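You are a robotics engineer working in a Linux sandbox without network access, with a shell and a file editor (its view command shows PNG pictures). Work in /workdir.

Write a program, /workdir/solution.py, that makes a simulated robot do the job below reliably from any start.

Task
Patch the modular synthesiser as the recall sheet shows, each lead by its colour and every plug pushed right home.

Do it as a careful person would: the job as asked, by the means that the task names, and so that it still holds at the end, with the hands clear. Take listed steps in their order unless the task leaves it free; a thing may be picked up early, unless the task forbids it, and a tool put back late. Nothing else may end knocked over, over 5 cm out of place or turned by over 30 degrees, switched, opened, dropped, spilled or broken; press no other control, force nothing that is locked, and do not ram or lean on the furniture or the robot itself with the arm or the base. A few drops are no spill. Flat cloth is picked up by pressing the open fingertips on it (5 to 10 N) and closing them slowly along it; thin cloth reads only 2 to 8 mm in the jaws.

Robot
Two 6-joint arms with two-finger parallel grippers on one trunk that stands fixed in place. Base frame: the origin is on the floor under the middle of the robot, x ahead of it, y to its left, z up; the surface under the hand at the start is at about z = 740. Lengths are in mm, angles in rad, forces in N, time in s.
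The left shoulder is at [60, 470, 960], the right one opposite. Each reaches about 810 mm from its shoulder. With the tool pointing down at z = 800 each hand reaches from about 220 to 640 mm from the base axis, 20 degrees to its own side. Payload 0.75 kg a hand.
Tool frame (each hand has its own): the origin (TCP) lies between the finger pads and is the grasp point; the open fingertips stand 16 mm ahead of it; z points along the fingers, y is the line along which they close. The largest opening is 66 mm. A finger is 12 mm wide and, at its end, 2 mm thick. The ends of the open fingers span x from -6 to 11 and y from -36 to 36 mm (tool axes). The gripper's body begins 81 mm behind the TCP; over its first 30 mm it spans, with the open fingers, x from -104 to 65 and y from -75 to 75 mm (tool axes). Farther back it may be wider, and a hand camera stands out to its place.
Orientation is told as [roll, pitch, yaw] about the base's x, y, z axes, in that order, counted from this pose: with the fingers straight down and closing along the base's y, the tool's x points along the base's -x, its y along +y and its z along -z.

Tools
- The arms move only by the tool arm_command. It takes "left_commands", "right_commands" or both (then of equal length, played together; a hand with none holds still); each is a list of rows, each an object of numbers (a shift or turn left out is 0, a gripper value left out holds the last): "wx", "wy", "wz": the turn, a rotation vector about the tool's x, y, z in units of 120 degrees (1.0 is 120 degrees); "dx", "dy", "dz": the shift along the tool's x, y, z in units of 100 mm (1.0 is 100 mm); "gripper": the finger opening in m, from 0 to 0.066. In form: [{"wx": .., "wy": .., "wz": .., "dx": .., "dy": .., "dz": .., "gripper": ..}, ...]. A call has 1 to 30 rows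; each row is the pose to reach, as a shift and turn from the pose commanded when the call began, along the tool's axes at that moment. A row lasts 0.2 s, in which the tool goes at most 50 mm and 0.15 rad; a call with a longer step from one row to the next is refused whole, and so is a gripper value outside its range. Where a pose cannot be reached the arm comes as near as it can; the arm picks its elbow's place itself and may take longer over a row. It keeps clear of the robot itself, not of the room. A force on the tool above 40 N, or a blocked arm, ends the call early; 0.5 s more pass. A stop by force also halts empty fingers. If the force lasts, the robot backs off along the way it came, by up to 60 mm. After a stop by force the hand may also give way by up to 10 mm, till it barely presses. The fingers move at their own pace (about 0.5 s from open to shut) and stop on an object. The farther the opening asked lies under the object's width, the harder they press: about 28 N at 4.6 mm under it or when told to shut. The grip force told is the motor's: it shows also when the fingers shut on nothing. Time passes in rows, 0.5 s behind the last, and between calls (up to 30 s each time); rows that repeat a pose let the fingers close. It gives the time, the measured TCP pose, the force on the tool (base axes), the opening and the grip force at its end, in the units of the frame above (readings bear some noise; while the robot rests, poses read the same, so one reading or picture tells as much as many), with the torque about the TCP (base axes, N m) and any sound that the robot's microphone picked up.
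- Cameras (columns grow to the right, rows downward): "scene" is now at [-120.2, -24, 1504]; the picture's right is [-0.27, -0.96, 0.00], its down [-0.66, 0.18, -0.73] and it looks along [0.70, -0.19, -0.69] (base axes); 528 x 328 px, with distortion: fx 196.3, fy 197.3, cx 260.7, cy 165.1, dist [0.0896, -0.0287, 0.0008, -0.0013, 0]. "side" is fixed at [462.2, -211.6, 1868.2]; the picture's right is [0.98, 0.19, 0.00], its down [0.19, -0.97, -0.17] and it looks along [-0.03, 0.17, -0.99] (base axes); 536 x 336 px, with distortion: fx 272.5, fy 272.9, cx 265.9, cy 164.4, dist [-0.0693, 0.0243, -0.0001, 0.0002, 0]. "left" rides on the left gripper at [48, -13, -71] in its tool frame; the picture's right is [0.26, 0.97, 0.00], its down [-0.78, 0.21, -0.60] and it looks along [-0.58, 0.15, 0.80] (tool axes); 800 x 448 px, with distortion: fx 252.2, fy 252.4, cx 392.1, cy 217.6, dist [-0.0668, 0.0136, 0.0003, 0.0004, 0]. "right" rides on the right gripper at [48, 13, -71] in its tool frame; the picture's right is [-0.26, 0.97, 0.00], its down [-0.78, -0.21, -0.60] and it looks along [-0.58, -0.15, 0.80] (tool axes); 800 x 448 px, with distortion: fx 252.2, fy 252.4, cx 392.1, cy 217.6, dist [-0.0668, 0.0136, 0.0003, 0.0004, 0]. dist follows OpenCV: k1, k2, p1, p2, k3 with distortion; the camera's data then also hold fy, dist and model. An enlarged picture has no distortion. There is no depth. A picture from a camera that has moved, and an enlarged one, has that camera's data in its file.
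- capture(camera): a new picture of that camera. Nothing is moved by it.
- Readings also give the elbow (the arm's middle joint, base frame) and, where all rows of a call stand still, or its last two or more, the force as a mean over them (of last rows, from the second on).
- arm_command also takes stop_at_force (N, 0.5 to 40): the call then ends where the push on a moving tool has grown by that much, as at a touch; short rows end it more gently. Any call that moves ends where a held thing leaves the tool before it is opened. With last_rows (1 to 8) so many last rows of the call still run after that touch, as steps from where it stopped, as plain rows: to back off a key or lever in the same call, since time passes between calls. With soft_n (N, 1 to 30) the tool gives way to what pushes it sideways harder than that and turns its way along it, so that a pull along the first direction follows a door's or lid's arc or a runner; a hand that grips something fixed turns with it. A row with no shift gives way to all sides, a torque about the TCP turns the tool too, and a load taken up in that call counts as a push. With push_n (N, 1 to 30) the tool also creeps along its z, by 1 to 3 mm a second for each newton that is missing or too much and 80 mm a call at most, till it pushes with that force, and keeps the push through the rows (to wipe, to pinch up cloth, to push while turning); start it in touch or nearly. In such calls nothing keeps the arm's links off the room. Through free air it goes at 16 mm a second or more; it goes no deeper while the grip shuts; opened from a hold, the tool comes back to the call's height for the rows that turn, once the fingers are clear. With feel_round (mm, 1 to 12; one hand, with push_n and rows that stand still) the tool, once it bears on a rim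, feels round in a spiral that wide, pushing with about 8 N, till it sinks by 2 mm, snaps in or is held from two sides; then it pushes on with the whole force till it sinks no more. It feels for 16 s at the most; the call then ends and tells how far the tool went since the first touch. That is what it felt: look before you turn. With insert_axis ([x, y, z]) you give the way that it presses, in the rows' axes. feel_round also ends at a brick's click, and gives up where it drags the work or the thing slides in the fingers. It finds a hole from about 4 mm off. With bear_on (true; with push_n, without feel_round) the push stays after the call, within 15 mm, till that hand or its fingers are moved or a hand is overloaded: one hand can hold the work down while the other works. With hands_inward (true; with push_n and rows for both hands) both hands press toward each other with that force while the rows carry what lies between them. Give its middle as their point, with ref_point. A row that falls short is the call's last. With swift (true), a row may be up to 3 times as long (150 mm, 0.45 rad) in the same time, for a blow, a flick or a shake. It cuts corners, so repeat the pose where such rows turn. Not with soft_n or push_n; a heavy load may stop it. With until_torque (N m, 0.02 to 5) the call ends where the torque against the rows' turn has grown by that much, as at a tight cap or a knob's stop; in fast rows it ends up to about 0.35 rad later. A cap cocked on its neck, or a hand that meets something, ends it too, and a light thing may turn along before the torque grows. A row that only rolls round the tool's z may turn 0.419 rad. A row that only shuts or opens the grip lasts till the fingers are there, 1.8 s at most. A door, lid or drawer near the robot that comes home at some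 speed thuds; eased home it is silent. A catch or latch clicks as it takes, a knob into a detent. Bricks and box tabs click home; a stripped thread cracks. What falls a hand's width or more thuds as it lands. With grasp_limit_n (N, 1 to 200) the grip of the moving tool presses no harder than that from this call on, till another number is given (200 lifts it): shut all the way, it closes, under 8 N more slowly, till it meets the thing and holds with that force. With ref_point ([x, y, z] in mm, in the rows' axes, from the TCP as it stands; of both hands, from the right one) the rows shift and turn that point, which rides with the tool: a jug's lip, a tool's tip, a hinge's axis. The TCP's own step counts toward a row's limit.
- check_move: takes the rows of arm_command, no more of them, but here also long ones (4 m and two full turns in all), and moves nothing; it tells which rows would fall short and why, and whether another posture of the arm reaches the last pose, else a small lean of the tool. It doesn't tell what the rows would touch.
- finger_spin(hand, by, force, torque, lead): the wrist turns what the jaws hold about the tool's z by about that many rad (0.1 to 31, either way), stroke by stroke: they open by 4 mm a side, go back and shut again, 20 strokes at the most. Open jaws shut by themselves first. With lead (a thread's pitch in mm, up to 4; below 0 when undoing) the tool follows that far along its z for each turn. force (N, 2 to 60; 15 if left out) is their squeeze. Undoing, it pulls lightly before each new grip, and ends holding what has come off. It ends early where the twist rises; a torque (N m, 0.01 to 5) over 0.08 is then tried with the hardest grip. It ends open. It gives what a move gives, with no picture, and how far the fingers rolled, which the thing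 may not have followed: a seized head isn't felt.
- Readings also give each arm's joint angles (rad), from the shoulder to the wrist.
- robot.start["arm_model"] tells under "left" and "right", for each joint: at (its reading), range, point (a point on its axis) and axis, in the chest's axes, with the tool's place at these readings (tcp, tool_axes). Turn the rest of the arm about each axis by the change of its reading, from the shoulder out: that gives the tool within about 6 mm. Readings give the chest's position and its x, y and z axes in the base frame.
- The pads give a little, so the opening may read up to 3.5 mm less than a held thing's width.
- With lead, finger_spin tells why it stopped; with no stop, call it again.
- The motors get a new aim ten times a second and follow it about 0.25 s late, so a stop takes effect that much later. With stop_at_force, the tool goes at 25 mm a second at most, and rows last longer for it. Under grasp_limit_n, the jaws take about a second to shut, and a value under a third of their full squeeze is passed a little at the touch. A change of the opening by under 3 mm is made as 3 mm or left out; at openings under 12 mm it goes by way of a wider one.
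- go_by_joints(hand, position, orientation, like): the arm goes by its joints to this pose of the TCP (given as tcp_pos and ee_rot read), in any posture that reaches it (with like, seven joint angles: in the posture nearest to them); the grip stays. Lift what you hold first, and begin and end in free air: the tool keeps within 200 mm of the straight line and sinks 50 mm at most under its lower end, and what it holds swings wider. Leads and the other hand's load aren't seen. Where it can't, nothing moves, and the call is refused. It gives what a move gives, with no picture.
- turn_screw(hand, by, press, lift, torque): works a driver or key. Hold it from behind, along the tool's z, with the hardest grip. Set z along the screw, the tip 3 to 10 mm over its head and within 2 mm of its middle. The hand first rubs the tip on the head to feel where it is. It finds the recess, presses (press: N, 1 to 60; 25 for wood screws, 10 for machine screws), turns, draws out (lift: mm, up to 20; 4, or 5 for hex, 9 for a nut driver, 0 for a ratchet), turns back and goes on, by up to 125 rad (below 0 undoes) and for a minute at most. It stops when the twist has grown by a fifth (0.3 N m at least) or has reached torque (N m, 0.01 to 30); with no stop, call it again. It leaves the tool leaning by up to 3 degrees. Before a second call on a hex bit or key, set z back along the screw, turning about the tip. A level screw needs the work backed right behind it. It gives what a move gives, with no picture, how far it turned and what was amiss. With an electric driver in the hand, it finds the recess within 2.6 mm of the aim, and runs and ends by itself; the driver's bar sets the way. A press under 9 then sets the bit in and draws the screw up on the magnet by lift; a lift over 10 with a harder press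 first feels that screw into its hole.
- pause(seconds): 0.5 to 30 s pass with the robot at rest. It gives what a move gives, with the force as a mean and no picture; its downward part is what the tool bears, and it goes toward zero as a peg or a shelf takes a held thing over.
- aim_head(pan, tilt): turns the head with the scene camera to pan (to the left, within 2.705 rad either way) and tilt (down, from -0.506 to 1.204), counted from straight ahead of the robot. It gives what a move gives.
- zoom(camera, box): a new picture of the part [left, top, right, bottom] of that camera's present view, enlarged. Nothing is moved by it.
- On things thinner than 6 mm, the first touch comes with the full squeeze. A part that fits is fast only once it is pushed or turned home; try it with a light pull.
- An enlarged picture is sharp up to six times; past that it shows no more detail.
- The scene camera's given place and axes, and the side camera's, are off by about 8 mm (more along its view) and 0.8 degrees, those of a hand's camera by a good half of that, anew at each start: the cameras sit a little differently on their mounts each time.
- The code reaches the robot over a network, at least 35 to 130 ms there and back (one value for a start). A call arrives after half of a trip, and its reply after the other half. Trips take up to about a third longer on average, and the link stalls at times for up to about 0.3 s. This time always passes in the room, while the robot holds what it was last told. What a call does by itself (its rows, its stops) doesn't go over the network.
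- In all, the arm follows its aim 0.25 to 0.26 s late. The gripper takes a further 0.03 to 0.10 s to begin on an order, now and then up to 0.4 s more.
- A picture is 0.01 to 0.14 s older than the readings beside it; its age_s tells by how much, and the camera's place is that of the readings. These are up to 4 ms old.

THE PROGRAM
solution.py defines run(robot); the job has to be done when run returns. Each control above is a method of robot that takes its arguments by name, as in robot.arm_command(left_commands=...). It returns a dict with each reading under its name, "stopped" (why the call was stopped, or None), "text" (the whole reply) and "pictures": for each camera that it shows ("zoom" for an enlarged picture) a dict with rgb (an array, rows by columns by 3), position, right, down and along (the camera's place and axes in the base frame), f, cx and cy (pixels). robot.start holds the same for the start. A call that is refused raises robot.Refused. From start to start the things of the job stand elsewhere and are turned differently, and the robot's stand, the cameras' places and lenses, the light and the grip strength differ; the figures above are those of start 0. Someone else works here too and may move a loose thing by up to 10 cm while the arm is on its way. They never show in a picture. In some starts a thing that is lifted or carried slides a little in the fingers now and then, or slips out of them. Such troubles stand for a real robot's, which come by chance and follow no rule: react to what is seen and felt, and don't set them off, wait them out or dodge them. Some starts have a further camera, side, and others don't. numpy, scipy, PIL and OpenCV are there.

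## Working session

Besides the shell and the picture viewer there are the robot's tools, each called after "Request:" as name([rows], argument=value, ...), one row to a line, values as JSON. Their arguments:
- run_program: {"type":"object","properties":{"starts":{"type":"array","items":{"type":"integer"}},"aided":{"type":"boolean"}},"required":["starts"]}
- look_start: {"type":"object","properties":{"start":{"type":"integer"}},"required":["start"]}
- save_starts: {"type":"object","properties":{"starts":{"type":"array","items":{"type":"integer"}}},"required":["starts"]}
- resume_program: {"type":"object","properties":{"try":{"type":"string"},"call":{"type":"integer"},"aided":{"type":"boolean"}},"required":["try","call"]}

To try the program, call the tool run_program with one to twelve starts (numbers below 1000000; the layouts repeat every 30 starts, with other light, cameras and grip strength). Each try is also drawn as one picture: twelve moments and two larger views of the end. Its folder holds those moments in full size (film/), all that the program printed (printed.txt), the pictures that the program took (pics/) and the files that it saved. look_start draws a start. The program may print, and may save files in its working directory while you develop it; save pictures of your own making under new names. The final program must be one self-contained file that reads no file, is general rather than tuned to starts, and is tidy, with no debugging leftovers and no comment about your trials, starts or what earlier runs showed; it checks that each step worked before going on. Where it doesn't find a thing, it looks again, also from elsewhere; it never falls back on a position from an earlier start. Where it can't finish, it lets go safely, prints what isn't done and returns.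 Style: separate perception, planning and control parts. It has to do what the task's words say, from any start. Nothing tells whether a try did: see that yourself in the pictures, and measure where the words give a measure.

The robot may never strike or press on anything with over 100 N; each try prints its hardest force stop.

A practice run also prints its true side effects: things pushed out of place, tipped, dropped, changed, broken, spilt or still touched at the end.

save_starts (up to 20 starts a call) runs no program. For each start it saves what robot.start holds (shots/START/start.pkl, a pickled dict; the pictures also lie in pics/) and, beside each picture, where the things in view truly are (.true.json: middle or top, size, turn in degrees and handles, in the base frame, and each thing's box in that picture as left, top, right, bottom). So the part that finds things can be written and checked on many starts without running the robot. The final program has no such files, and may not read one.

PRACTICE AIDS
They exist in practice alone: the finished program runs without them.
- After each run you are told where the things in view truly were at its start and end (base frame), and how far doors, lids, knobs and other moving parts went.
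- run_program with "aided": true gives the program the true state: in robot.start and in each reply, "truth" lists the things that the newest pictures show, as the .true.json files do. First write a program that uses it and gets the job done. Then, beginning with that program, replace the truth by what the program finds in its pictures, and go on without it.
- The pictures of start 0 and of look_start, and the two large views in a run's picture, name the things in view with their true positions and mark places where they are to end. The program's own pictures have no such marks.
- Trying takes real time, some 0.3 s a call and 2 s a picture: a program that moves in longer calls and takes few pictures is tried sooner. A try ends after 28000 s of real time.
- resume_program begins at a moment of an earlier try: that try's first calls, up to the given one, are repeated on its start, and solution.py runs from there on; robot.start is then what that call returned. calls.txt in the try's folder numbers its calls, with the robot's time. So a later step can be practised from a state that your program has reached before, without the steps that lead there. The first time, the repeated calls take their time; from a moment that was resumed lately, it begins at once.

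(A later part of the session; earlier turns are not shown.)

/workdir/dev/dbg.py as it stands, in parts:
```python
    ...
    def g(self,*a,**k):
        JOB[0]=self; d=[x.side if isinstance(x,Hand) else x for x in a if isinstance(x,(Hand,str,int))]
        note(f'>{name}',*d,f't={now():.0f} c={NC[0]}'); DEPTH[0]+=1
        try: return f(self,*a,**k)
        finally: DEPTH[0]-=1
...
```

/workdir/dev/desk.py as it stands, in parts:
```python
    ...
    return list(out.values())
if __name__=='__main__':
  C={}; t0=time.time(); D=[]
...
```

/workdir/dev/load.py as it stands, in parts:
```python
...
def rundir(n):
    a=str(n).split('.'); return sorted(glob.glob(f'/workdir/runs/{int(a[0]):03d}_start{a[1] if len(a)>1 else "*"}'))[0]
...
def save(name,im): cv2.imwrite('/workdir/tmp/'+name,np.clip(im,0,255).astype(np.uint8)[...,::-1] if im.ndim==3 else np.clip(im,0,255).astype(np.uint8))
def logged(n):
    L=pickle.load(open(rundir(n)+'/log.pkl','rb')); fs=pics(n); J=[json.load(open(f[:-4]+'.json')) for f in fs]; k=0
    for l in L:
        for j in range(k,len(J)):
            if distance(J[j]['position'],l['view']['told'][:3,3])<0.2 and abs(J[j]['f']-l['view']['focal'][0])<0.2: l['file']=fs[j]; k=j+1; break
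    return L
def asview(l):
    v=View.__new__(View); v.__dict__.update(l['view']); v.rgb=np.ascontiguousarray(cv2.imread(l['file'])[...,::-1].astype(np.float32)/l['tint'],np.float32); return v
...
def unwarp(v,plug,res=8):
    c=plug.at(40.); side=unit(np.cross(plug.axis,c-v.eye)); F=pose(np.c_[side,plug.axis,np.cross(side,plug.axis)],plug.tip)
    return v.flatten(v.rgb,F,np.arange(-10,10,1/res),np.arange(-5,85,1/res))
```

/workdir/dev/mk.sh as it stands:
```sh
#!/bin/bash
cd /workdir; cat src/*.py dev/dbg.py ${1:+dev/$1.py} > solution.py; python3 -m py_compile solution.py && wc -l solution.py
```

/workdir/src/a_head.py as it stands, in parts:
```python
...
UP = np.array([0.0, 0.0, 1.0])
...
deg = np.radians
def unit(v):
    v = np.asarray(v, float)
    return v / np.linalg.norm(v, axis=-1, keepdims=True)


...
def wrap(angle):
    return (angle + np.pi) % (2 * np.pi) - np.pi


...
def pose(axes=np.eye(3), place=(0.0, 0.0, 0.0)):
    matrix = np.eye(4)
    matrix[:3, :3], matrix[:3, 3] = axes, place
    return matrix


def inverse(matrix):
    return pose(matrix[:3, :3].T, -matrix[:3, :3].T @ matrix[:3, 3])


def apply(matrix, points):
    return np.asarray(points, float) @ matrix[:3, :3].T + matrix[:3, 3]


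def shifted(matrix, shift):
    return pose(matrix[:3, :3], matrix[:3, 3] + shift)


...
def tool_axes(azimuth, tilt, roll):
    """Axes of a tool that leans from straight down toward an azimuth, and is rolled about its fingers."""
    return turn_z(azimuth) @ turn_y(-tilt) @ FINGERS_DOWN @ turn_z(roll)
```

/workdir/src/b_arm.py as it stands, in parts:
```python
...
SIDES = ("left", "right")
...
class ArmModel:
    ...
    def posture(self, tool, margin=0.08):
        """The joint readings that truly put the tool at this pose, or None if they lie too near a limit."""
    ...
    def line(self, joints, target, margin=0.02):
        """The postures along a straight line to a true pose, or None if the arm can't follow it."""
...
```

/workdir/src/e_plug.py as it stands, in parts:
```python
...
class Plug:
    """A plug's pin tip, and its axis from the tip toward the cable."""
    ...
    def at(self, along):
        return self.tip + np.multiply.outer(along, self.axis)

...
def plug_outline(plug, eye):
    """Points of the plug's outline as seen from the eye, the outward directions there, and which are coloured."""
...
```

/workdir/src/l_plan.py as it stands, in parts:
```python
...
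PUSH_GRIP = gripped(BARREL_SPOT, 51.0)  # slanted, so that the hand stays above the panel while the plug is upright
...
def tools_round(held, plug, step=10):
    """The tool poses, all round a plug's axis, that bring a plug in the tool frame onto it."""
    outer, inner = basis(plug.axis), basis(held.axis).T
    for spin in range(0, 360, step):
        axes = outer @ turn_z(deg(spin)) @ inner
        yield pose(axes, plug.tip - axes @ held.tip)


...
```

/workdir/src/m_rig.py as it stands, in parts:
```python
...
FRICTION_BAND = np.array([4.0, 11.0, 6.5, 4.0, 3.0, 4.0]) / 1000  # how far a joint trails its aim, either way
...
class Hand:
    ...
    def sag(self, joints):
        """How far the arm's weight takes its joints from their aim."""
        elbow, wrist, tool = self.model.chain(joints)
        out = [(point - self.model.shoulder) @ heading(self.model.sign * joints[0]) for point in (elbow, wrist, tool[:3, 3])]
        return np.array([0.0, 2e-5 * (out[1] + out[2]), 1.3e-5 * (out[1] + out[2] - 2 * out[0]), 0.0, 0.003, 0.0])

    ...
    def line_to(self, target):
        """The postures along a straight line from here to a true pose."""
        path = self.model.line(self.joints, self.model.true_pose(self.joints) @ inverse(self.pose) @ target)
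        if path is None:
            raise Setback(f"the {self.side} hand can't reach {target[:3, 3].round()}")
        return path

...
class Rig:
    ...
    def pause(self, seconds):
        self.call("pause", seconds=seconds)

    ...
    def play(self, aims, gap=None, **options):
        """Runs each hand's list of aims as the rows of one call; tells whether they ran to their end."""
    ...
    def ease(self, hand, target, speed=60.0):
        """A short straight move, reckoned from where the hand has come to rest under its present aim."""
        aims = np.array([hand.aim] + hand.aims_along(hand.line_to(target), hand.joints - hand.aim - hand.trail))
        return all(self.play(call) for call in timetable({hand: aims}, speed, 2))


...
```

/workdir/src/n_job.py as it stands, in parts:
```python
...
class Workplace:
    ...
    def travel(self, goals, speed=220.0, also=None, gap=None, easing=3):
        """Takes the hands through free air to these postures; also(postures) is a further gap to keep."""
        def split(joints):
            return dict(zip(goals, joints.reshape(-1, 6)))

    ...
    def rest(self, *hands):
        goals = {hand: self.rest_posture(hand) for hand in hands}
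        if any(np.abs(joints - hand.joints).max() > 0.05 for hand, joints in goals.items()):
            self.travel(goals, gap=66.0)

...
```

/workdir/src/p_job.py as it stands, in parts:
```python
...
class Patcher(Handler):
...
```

```bash
cd /workdir; cat > dev/ex15.py <<'E'
def run(robot):
    w=Patcher(robot); rig=w.rig; L,R=w.hands; D=[]; rng=np.random.default_rng(0)
    w.rest(L,R)
    for h,az in ((L,-28),(R,92)):
        base=pose(tool_axes(deg(az),deg(51),np.pi if 0 else 0.0),[430,0,980])
        held=PUSH_GRIP
        T=min((t for t in tools_round(held,Plug(np.array([430.,0,930]),UP),4) if h.model.posture(t) is not None),key=lambda t:abs(wrap(np.arctan2(t[1,2],t[0,2])-deg(az))))
        w.travel({h:h.model.posture(shifted(T,60*UP))}); rig.pause(1)
        for k in range(24):
            mode=k%3
            tgt=shifted(T,np.r_[rng.normal(size=2)*1.5,rng.choice([0,-5,5])])
            a0,q0=h.aim.copy(),h.joints.copy()
            if mode==0: rig.ease(h,tgt)
            else:
                path=h.line_to(tgt); goal=path[-1]
                if mode==1: aims=[goal-h.sag(goal)+FRICTION_BAND*s for s in (2.0,-1.7,1.4,-1.1,0.8,-0.5,0)]
                else: aims=[goal-h.sag(goal)+FRICTION_BAND*s for s in (2.0,2.0,-1.6,-1.6,1.2,1.2,-0.8,-0.8,0.4,0.4,0)]
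                rig.play({h:aims})
            q1,p1=h.joints.copy(),h.pose[:3,3]; rig.pause(0.5); q2,p2=h.joints.copy(),h.pose[:3,3]
            if k%4==0: rig.pause(3)
            D.append(dict(side=h.side,mode=mode,a0=a0,q0=q0,a=h.aim.copy(),q1=q1,q2=q2,q3=h.joints.copy(),sag=h.sag(q2),e1=p1-tgt[:3,3],e2=p2-tgt[:3,3],e3=h.pose[:3,3]-tgt[:3,3],f=h.force))
        w.rest(h)
    pickle.dump(D,open('d.pkl','wb')); print('\n'*30)
E
dev/mk.sh ex15
```

```text
1901 solution.py
```

Request:
run_program(starts=[31,37])

```text
start 31: the program ran to its end; ended at 216 s after 115 calls; force stops 0; side effects: none; picture: runs/023_start31/film.png
truly, at the start (base frame, mm): yellow patch lead middle [318.0, 241.0, 743.0]; yellow patch plug middle [446.0, 253.0, 747.0], turned 89.0 degrees; yellow patch plug middle [442.0, 207.0, 747.0], turned 85.0 degrees; white patch lead middle [305.0, -437.0, 743.0]; white patch plug middle [430.0, -411.0, 747.0], turned 91.0 degrees; white patch plug middle [431.0, -456.0, 747.0], turned 91.0 degrees; blue patch lead middle [317.0, 145.0, 743.0]; blue patch plug middle [443.0, 167.0, 747.0], turned 90.0 degrees; blue patch plug middle [443.0, 122.0, 747.0], turned 90.0 degrees; green patch lead middle [347.0, -344.0, 743.0]; green patch plug middle [474.0, -324.0, 747.0], turned 88.0 degrees; green patch plug middle [472.0, -369.0, 747.0], turned 88.0 degrees; red patch lead middle [477.0, 262.0, 743.0]; red patch plug middle [585.0, 216.0, 747.0], turned 73.0 degrees; red patch plug middle [572.0, 173.0, 747.0], turned 73.0 degrees; purple patch lead middle [289.0, -574.0, 743.0]
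truly, at the end (base frame, mm): yellow patch lead middle [318.0, 241.0, 743.0]; yellow patch plug middle [446.0, 253.0, 747.0], turned 89.0 degrees; yellow patch plug middle [442.0, 207.0, 747.0], turned 85.0 degrees; white patch lead middle [305.0, -437.0, 743.0]; white patch plug middle [430.0, -411.0, 747.0], turned 91.0 degrees; white patch plug middle [431.0, -456.0, 747.0], turned 91.0 degrees; blue patch lead middle [317.0, 145.0, 743.0]; blue patch plug middle [443.0, 167.0, 747.0], turned 90.0 degrees; blue patch plug middle [443.0, 122.0, 747.0], turned 90.0 degrees; green patch lead middle [347.0, -344.0, 743.0]; green patch plug middle [474.0, -324.0, 747.0], turned 88.0 degrees; green patch plug middle [472.0, -369.0, 747.0], turned 88.0 degrees; red patch lead middle [477.0, 262.0, 743.0]; red patch plug middle [585.0, 216.0, 747.0], turned 73.0 degrees; red patch plug middle [572.0, 173.0, 747.0], turned 73.0 degrees; purple patch lead middle [289.0, -574.0, 743.0]

start 37: the program ran to its end; ended at 207 s after 115 calls; force stops 0; side effects: none; picture: runs/023_start37/film.png
truly, at the start (base frame, mm): yellow patch lead middle [398.0, 272.0, 743.0]; yellow patch plug middle [524.0, 297.0, 747.0], turned 91.0 degrees; yellow patch plug middle [525.0, 252.0, 747.0], turned 91.0 degrees; white patch lead middle [467.0, -368.0, 743.0]; white patch plug middle [592.0, -340.0, 747.0], turned 92.0 degrees; white patch plug middle [594.0, -385.0, 747.0], turned 92.0 degrees; blue patch lead middle [367.0, 195.0, 743.0]; blue patch plug middle [493.0, 217.0, 747.0], turned 90.0 degrees; blue patch plug middle [493.0, 172.0, 747.0], turned 90.0 degrees; green patch lead middle [351.0, -277.0, 743.0]; green patch plug middle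 [478.0, -273.0, 747.0], turned 82.0 degrees; green patch plug middle [472.0, -317.0, 747.0], turned 82.0 degrees; red patch lead middle [337.0, 367.0, 743.0]; red patch plug middle [463.0, 386.0, 747.0], turned 89.0 degrees; red patch plug middle [462.0, 341.0, 747.0], turned 89.0 degrees; purple patch lead middle [324.0, -565.0, 743.0]
truly, at the end (base frame, mm): yellow patch lead middle [398.0, 272.0, 743.0]; yellow patch plug middle [524.0, 297.0, 747.0], turned 91.0 degrees; yellow patch plug middle [525.0, 252.0, 747.0], turned 91.0 degrees; white patch lead middle [467.0, -368.0, 743.0]; white patch plug middle [592.0, -340.0, 747.0], turned 92.0 degrees; white patch plug middle [594.0, -385.0, 747.0], turned 92.0 degrees; blue patch lead middle [367.0, 195.0, 743.0]; blue patch plug middle [493.0, 217.0, 747.0], turned 90.0 degrees; blue patch plug middle [493.0, 172.0, 747.0], turned 90.0 degrees; green patch lead middle [351.0, -277.0, 743.0]; green patch plug middle [478.0, -273.0, 747.0], turned 82.0 degrees; green patch plug middle [472.0, -317.0, 747.0], turned 82.0 degrees; red patch lead middle [337.0, 367.0, 743.0]; red patch plug middle [463.0, 386.0, 747.0], turned 89.0 degrees; red patch plug middle [462.0, 341.0, 747.0], turned 89.0 degrees; purple patch lead middle [324.0, -565.0, 743.0]
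```

```bash
cd /workdir; cat > tmp/a.py <<'E'
exec(open('/workdir/dev/load.py').read())
np.set_printoptions(precision=1,suppress=True,linewidth=220)
for r in ('23.31','23.37'):
    D=pickle.load(open(rundir(r)+'/d.pkl','rb'))
    for side in SIDES:
        for mode in range(3):
            E=[d for d in D if d['side']==side and d['mode']==mode]; g=lambda k:np.array([d[k] for d in E])
            print(r,side,mode,'e1',g('e1').mean(0),g('e1').std(0),'e2',g('e2').mean(0),g('e2').std(0),'creep',np.abs(g('e2')-g('e1')).mean(0),np.abs(g('e3')-g('e2')).max(0),'trail',1000*(g('q2')-g('a')-g('sag')).mean(0),1000*(g('q2')-g('a')-g('sag')).std(0))
D=pickle.load(open(rundir('23.31')+'/d.pkl','rb'))
for d in D[:24:3]: print('da',1000*(d['a']-d['a0']),'dq',1000*(d['q2']-d['q0']),'t0',1000*(d['q0']-d['a0']-d['sag']),'t1',1000*(d['q1']-d['a']-d['sag']),'t2',1000*(d['q2']-d['a']-d['sag']))
E
python3 tmp/a.py
```

```text
23.31 left 0 e1 [-0.2 -0.6 -1.5] [0.7 1.7 1.6] e2 [-0.1 -0.7 -1.7] [0.8 1.4 1.4] creep [0.3 0.3 0.5] [0.1 0.4 0.7] trail [-0.1 -3.2  0.   8.5  0.4 -7.1] [ 4.9 13.1  9.1  4.6  4.6  6.3]
23.31 left 1 e1 [-0.8 -0.5 -1.3] [0.8 1.5 2.4] e2 [-0.8 -0.5 -1.3] [0.8 1.5 2.3] creep [0.1 0.1 0.1] [0.2 0.2 0.4] trail [ 0.3  1.5 -0.2  6.1 -0.1 -6. ] [2.  4.8 5.8 4.  1.9 5. ]
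23.31 left 2 e1 [-0.6  0.6 -0.7] [1.3 1.4 2.1] e2 [-0.6  0.5 -0.6] [1.2 1.4 2.2] creep [0.1 0.1 0.2] [0.2 0.2 0.7] trail [-0.2 -0.3 -0.4 10.5  2.5 -7.9] [2.4 6.3 6.4 4.  2.7 5.1]
23.31 right 0 e1 [-0.5 -0.2 -1.5] [1.  1.1 2.6] e2 [-0.5 -0.3 -1.4] [0.8 1.1 2.4] creep [0.3 0.1 0.3] [0.4 0.8 0.9] trail [ 1.6  3.9  1.3 -8.1 -2.2  0.1] [ 4.9 11.8  6.6  2.5  2.8  5.1]
23.31 right 1 e1 [-0.5 -1.6 -2.4] [1.4 0.4 3. ] e2 [-0.6 -1.5 -2.2] [1.3 0.4 2.9] creep [0.3 0.1 0.2] [0.2 0.2 0.3] trail [-0.  -1.9  6.7 -5.7 -2.1  1.4] [1.  3.5 5.7 4.  1.8 7.1]
23.31 right 2 e1 [-1.1 -0.8 -3.1] [1.  1.1 2.1] e2 [-0.8 -0.8 -3. ] [0.8 1.1 2.1] creep [0.3 0.1 0.2] [0.4 0.3 1. ] trail [ 1.   0.7  5.  -7.2 -1.4  0.1] [1.8 3.9 3.7 2.4 1.9 2.5]
23.37 left 0 e1 [-0.2 -0.2 -0.9] [1.  0.6 1.6] e2 [-0.2 -0.3 -0.8] [1.  0.7 1.5] creep [0.1 0.2 0.2] [0.4 1.  0.8] trail [-3.3  1.6  1.9  5.9  3.2 -2.1] [4.  9.4 7.  6.3 3.7 5.5]
23.37 left 1 e1 [-0.5  0.4 -2.3] [1.  1.3 2.8] e2 [-0.4  0.5 -2.4] [1.1 1.1 2.6] creep [0.1 0.2 0.2] [0.2 0.4 0.3] trail [1.1 1.9 1.8 1.2 1.9 1.9] [2.7 4.3 2.  4.3 2.8 3.7]
23.37 left 2 e1 [-0.2  1.4 -2.3] [0.6 0.7 0.7] e2 [-0.2  1.3 -2.1] [0.7 0.6 0.8] creep [0.1 0.1 0.2] [0.2 0.3 0.4] trail [-1.1  1.   2.6  6.7  3.2 -1.2] [1.1 1.1 1.3 5.6 3.2 4.8]
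23.37 right 0 e1 [-0.5  0.2 -2.3] [1.  0.9 2.5] e2 [-0.8  0.3 -2.7] [0.8 0.9 1.9] creep [0.3 0.2 0.6] [0.4 0.2 0.8] trail [  0.7   2.5   2.2 -12.7  -2.9   3.8] [ 5.4 12.8  6.5  3.2  2.   6.1]
23.37 right 1 e1 [ 0.2 -2.5 -3.7] [1.2 1.  2.6] e2 [ 0.2 -2.4 -3.5] [1.1 1.  2.5] creep [0.1 0.1 0.2] [0.3 0.1 0.3] trail [-1.2 -0.4  6.4 -9.6 -1.8  1.5] [2.5 4.6 3.1 2.  2.  3.6]
23.37 right 2 e1 [-0.2 -1.2 -1.7] [0.7 0.6 0.8] e2 [-0.  -1.2 -1.5] [0.6 0.5 0.6] creep [0.2 0.1 0.2] [0.1 0.1 0.2] trail [-0.5 -1.7  4.8 -6.5 -2.   0.1] [0.9 1.8 2.4 2.6 2.7 2.5]
da [  -4.2   61.3  120.  -154.8 -123.4  193.7] dq [   2.   63.  103. -152. -124.  195.] t0 [ -1.5 -15.9  18.   -2.8  -0.1   2.6] t1 [  4.7 -14.2  -4.    1.    1.2   2.9] t2 [  4.7 -14.2   1.   -0.   -0.8   3.9]
da [  8.9  29.5 -19.9 -15.6   9.6  19.8] dq [  0.  21. -12.  -9.   7.   9.] t0 [ 4.2 -8.1  1.8  8.6  4.3 -8.1] t1 [ -4.8 -19.6  12.7  15.2  -0.3 -19. ] t2 [ -4.8 -16.6   9.7  15.2   1.7 -19. ]
da [  7.3  15.1  23.3 -28.8 -18.3  27.4] dq [  6.   7.  12. -31. -18.  26.] t0 [-2.3  0.4  0.2  9.5  2.2 -4.2] t1 [ -3.6  -7.6 -11.1   7.3   2.6  -5.6] t2 [ -3.6  -7.6 -11.1   7.3   2.6  -5.6]
da [ -4.7 -17.1 -18.2  12.5   8.6 -20.3] dq [  0.  -9. -12.   5.   9. -21.] t0 [ 2.3  5.7 -1.7 12.8  7.2 -7.5] t1 [ 7.  15.8  5.5 14.3  7.6 -9.2] t2 [ 7.  13.8  4.5  5.3  7.6 -8.2]
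da [  8.3  23.2 -16.9 -12.9   6.2  19.7] dq [  3.  17. -14. -16.   0.  20.] t0 [ -2.2  -8.5  10.6  10.4  -1.8 -13.1] t1 [ -7.6 -17.7  15.4   9.4  -8.  -14.8] t2 [ -7.6 -14.7  13.4   7.4  -8.  -12.8]
da [ -7.5 -12.1  13.6  -7.9  -8.8  -4.5] dq [ -3.   0.   0.   0.  -5. -11.] t0 [ 0.5 -3.7  4.7  1.6 -0.3  3.5] t1 [ 5.   8.4 -9.   9.5  3.6 -3. ] t2 [ 5.   8.4 -9.   9.5  3.6 -3. ]
da [  0.8 -36.3  14.8  17.1  18.1 -22.5] dq [  0. -28.  14.  19.  11. -19.] t0 [ -0.3   9.  -11.4  13.    2.4 -11.5] t1 [ -1.1  17.3 -12.1  14.9  -4.8  -8. ] t2 [ -1.1  17.3 -12.1  14.9  -4.8  -8. ]
da [  0.   18.5  -6.9 -13.   -5.   11.4] dq [  0.  11.  -2. -17.  -9.  17.] t0 [ -0.   -4.4  -1.4  12.7   5.1 -10. ] t1 [ -0.1 -11.9   3.5   9.7   1.1  -4.5] t2 [ -0.1 -11.9   3.5   8.7   1.1  -4.5]
```

```bash
cd /workdir; cat > dev/ex16.py <<'E'
def run(robot):
    w=Patcher(robot); rig=w.rig; L,R=w.hands; D=[]
    w.rest(L,R)
    for h,az in ((L,-28),(R,92)):
        T=min((t for t in tools_round(PUSH_GRIP,Plug(np.array([430.,0,930]),UP),4) if h.model.posture(t) is not None),key=lambda t:abs(wrap(np.arctan2(t[1,2],t[0,2])-deg(az))))
        w.travel({h:h.model.posture(shifted(T,60*UP))}); rig.pause(1)
        d=np.array([1,1,-1,1,1,-1.])/1000
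        for size,count in ((3,20),(-3,24),(7,10),(-7,12)):
            for k in range(count):
                a=h.aim+size*d; rig.play({h:[(h.aim+a)/2,a,a]})
                D.append(dict(side=h.side,size=size,a=h.aim.copy(),q=h.joints.copy(),fine=h.model.posture(h.read,-1),f=h.force,sag=h.sag(h.joints)))
        w.rest(h)
    pickle.dump(D,open('d.pkl','wb')); print('\n'*30)
E
dev/mk.sh ex16
```

```text
1891 solution.py
```

Request:
run_program(starts=[31,37])

```text
start 31: the program ran to its end; ended at 183 s after 139 calls; force stops 0; side effects: none; picture: runs/024_start31/film.png
truly, at the start (base frame, mm): yellow patch lead middle [318.0, 241.0, 743.0]; yellow patch plug middle [446.0, 253.0, 747.0], turned 89.0 degrees; yellow patch plug middle [442.0, 207.0, 747.0], turned 85.0 degrees; white patch lead middle [305.0, -437.0, 743.0]; white patch plug middle [430.0, -411.0, 747.0], turned 91.0 degrees; white patch plug middle [431.0, -456.0, 747.0], turned 91.0 degrees; blue patch lead middle [317.0, 145.0, 743.0]; blue patch plug middle [443.0, 167.0, 747.0], turned 90.0 degrees; blue patch plug middle [443.0, 122.0, 747.0], turned 90.0 degrees; green patch lead middle [347.0, -344.0, 743.0]; green patch plug middle [474.0, -324.0, 747.0], turned 88.0 degrees; green patch plug middle [472.0, -369.0, 747.0], turned 88.0 degrees; red patch lead middle [477.0, 262.0, 743.0]; red patch plug middle [585.0, 216.0, 747.0], turned 73.0 degrees; red patch plug middle [572.0, 173.0, 747.0], turned 73.0 degrees; purple patch lead middle [289.0, -574.0, 743.0]
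truly, at the end (base frame, mm): yellow patch lead middle [318.0, 241.0, 743.0]; yellow patch plug middle [446.0, 253.0, 747.0], turned 89.0 degrees; yellow patch plug middle [442.0, 207.0, 747.0], turned 85.0 degrees; white patch lead middle [305.0, -437.0, 743.0]; white patch plug middle [430.0, -411.0, 747.0], turned 91.0 degrees; white patch plug middle [431.0, -456.0, 747.0], turned 91.0 degrees; blue patch lead middle [317.0, 145.0, 743.0]; blue patch plug middle [443.0, 167.0, 747.0], turned 90.0 degrees; blue patch plug middle [443.0, 122.0, 747.0], turned 90.0 degrees; green patch lead middle [347.0, -344.0, 743.0]; green patch plug middle [474.0, -324.0, 747.0], turned 88.0 degrees; green patch plug middle [472.0, -369.0, 747.0], turned 88.0 degrees; red patch lead middle [477.0, 262.0, 743.0]; red patch plug middle [585.0, 216.0, 747.0], turned 73.0 degrees; red patch plug middle [572.0, 173.0, 747.0], turned 73.0 degrees; purple patch lead middle [289.0, -574.0, 743.0]

start 37: the program ran to its end; ended at 173 s after 139 calls; force stops 0; side effects: none; picture: runs/024_start37/film.png
truly, at the start (base frame, mm): yellow patch lead middle [398.0, 272.0, 743.0]; yellow patch plug middle [524.0, 297.0, 747.0], turned 91.0 degrees; yellow patch plug middle [525.0, 252.0, 747.0], turned 91.0 degrees; white patch lead middle [467.0, -368.0, 743.0]; white patch plug middle [592.0, -340.0, 747.0], turned 92.0 degrees; white patch plug middle [594.0, -385.0, 747.0], turned 92.0 degrees; blue patch lead middle [367.0, 195.0, 743.0]; blue patch plug middle [493.0, 217.0, 747.0], turned 90.0 degrees; blue patch plug middle [493.0, 172.0, 747.0], turned 90.0 degrees; green patch lead middle [351.0, -277.0, 743.0]; green patch plug middle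 [478.0, -273.0, 747.0], turned 82.0 degrees; green patch plug middle [472.0, -317.0, 747.0], turned 82.0 degrees; red patch lead middle [337.0, 367.0, 743.0]; red patch plug middle [463.0, 386.0, 747.0], turned 89.0 degrees; red patch plug middle [462.0, 341.0, 747.0], turned 89.0 degrees; purple patch lead middle [324.0, -565.0, 743.0]
truly, at the end (base frame, mm): yellow patch lead middle [398.0, 272.0, 743.0]; yellow patch plug middle [524.0, 297.0, 747.0], turned 91.0 degrees; yellow patch plug middle [525.0, 252.0, 747.0], turned 91.0 degrees; white patch lead middle [467.0, -368.0, 743.0]; white patch plug middle [592.0, -340.0, 747.0], turned 92.0 degrees; white patch plug middle [594.0, -385.0, 747.0], turned 92.0 degrees; blue patch lead middle [367.0, 195.0, 743.0]; blue patch plug middle [493.0, 217.0, 747.0], turned 90.0 degrees; blue patch plug middle [493.0, 172.0, 747.0], turned 90.0 degrees; green patch lead middle [351.0, -277.0, 743.0]; green patch plug middle [478.0, -273.0, 747.0], turned 82.0 degrees; green patch plug middle [472.0, -317.0, 747.0], turned 82.0 degrees; red patch lead middle [337.0, 367.0, 743.0]; red patch plug middle [463.0, 386.0, 747.0], turned 89.0 degrees; red patch plug middle [462.0, 341.0, 747.0], turned 89.0 degrees; purple patch lead middle [324.0, -565.0, 743.0]
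```

```bash
cd /workdir; cat > tmp/a.py <<'E'
exec(open('/workdir/dev/load.py').read())
im=np.full((4*230,1500,3),255,np.uint8); cols=[(255,0,0),(0,150,0),(0,0,255),(200,150,0),(200,0,200),(0,170,170)]
for i,(r,side) in enumerate(itertools.product(('24.31','24.37'),SIDES)):
    D=[d for d in pickle.load(open(rundir(r)+'/d.pkl','rb')) if d['side']==side]
    T=1000*np.array([d['fine']-d['a']-d['sag'] for d in D]); print(r,side,1000*np.std([d['fine']-d['q'] for d in D],0),np.abs([d['f'] for d in D]).max(0))
    for y in (-20,-10,0,10,20): cv2.line(im,(0,i*230+115-5*y),(1500,i*230+115-5*y),(200,200,200),1)
    for j in range(6):
        P=np.c_[np.arange(len(T))*22+20,i*230+115-5*T[:,j]].astype(np.int32); cv2.polylines(im,[P],False,cols[j],2,cv2.LINE_AA)
save('m.png',im)
E
python3 tmp/a.py
```

```text
24.31 left [0.73 0.82 1.2  1.7  1.23 1.7 ] [2.8 4.8 2.1]
24.31 right [0.66 0.92 1.37 1.06 1.43 1.27] [4.5 3.8 2.3]
24.37 left [0.68 0.72 1.07 1.51 1.19 1.68] [3.6 4.6 2.2]
24.37 right [0.55 0.96 1.34 1.05 1.35 1.34] [4.5 4.4 1.5]
```

View /workdir/tmp/m.png

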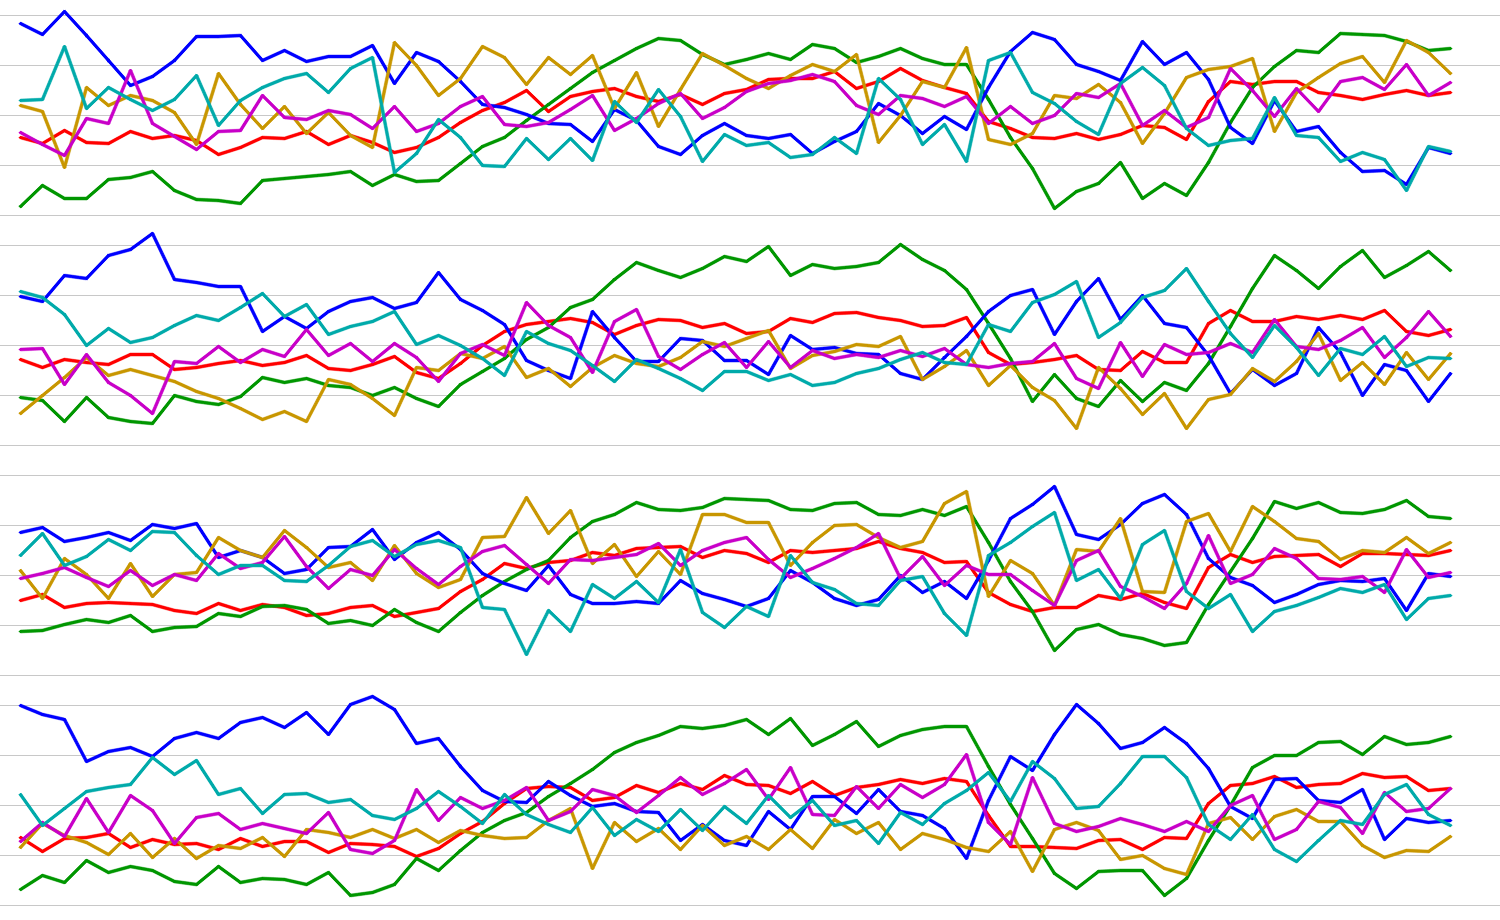

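```bash
cd /workdir; grep -n -o "[a-z_]*(.\{0,60\}\(push_n\|soft_n\|insert_axis\).\{0,120\}" dev/ex*.py | cut -c1-230; for r in 010 011 012 013 014 015 016 017; do echo $r $(grep -c push_n runs/${r}*/solution.py) $(ls -d runs/${r}*); done; grep -h -i "push\|feel" runs/01[0-7]*/printed.txt | cut -c1-200 | head -12
```

```text
dev/ex8.py:11:play({R:[R.aim]*3},push_n=20,feel_round=5,insert_axis=axis); show(rig,R,'felt'); print('err',R.pose[:3,3]-TR[:3,3])
010 0 runs/010_start0
011 1 runs/011_start0
012 0 runs/012_start0
013 0 runs/013_start0
014 1 runs/014_start0
015 0 runs/015_start0
016 0 runs/016_start0
017 0 runs/017_start9
```

```bash
cd /workdir; cat > dev/uw.py <<'E'
import sys; exec(open('/workdir/dev/load.py').read())
def strip(v,p,label,res=7):
    im=np.clip(np.sqrt(unwarp(v,p,res)/255)*290,0,255).astype(np.uint8).copy()
    c=p.at(40.); side=unit(np.cross(p.axis,c-v.eye)); F=pose(np.c_[side,p.axis,np.cross(side,p.axis)],p.tip)
    P=apply(inverse(F),plug_outline(p,v.eye)[0]); e=apply(inverse(F),v.eye); P=e+(P-e)*(e[2]/(e[2]-P[:,2:]))
    for x,y,_ in P: cv2.circle(im,(int((y+5)*res*8),int((x+10)*res*8)),10,(255,0,255),-1,cv2.LINE_AA,3)
    cv2.putText(im,label,(3,14),0,0.5,(255,255,0),1); return im
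def sheet(ims,cols=3):
    ims=ims+[ims[0]*0]*(-len(ims)%cols); save('m.png',np.vstack([np.hstack(ims[i:i+cols]) for i in range(0,len(ims),cols)]))
if __name__=='__main__':
    ims=[]
    for a in sys.argv[1:]:
        r,ns=a.split(':'); L=logged(r)
        for n in ns.split(','):
            l=L[int(n)]; ims.append(strip(asview(l),Plug(*l['plug']),f"{r}#{n} {l['share']:.2f}"))
    sheet(ims)
E
python3 dev/uw.py 22.4:26,27,28,29,38,36 22.0:31,32,33 22.37:33,35,36,37,38,42
```

```text
(no output)
```

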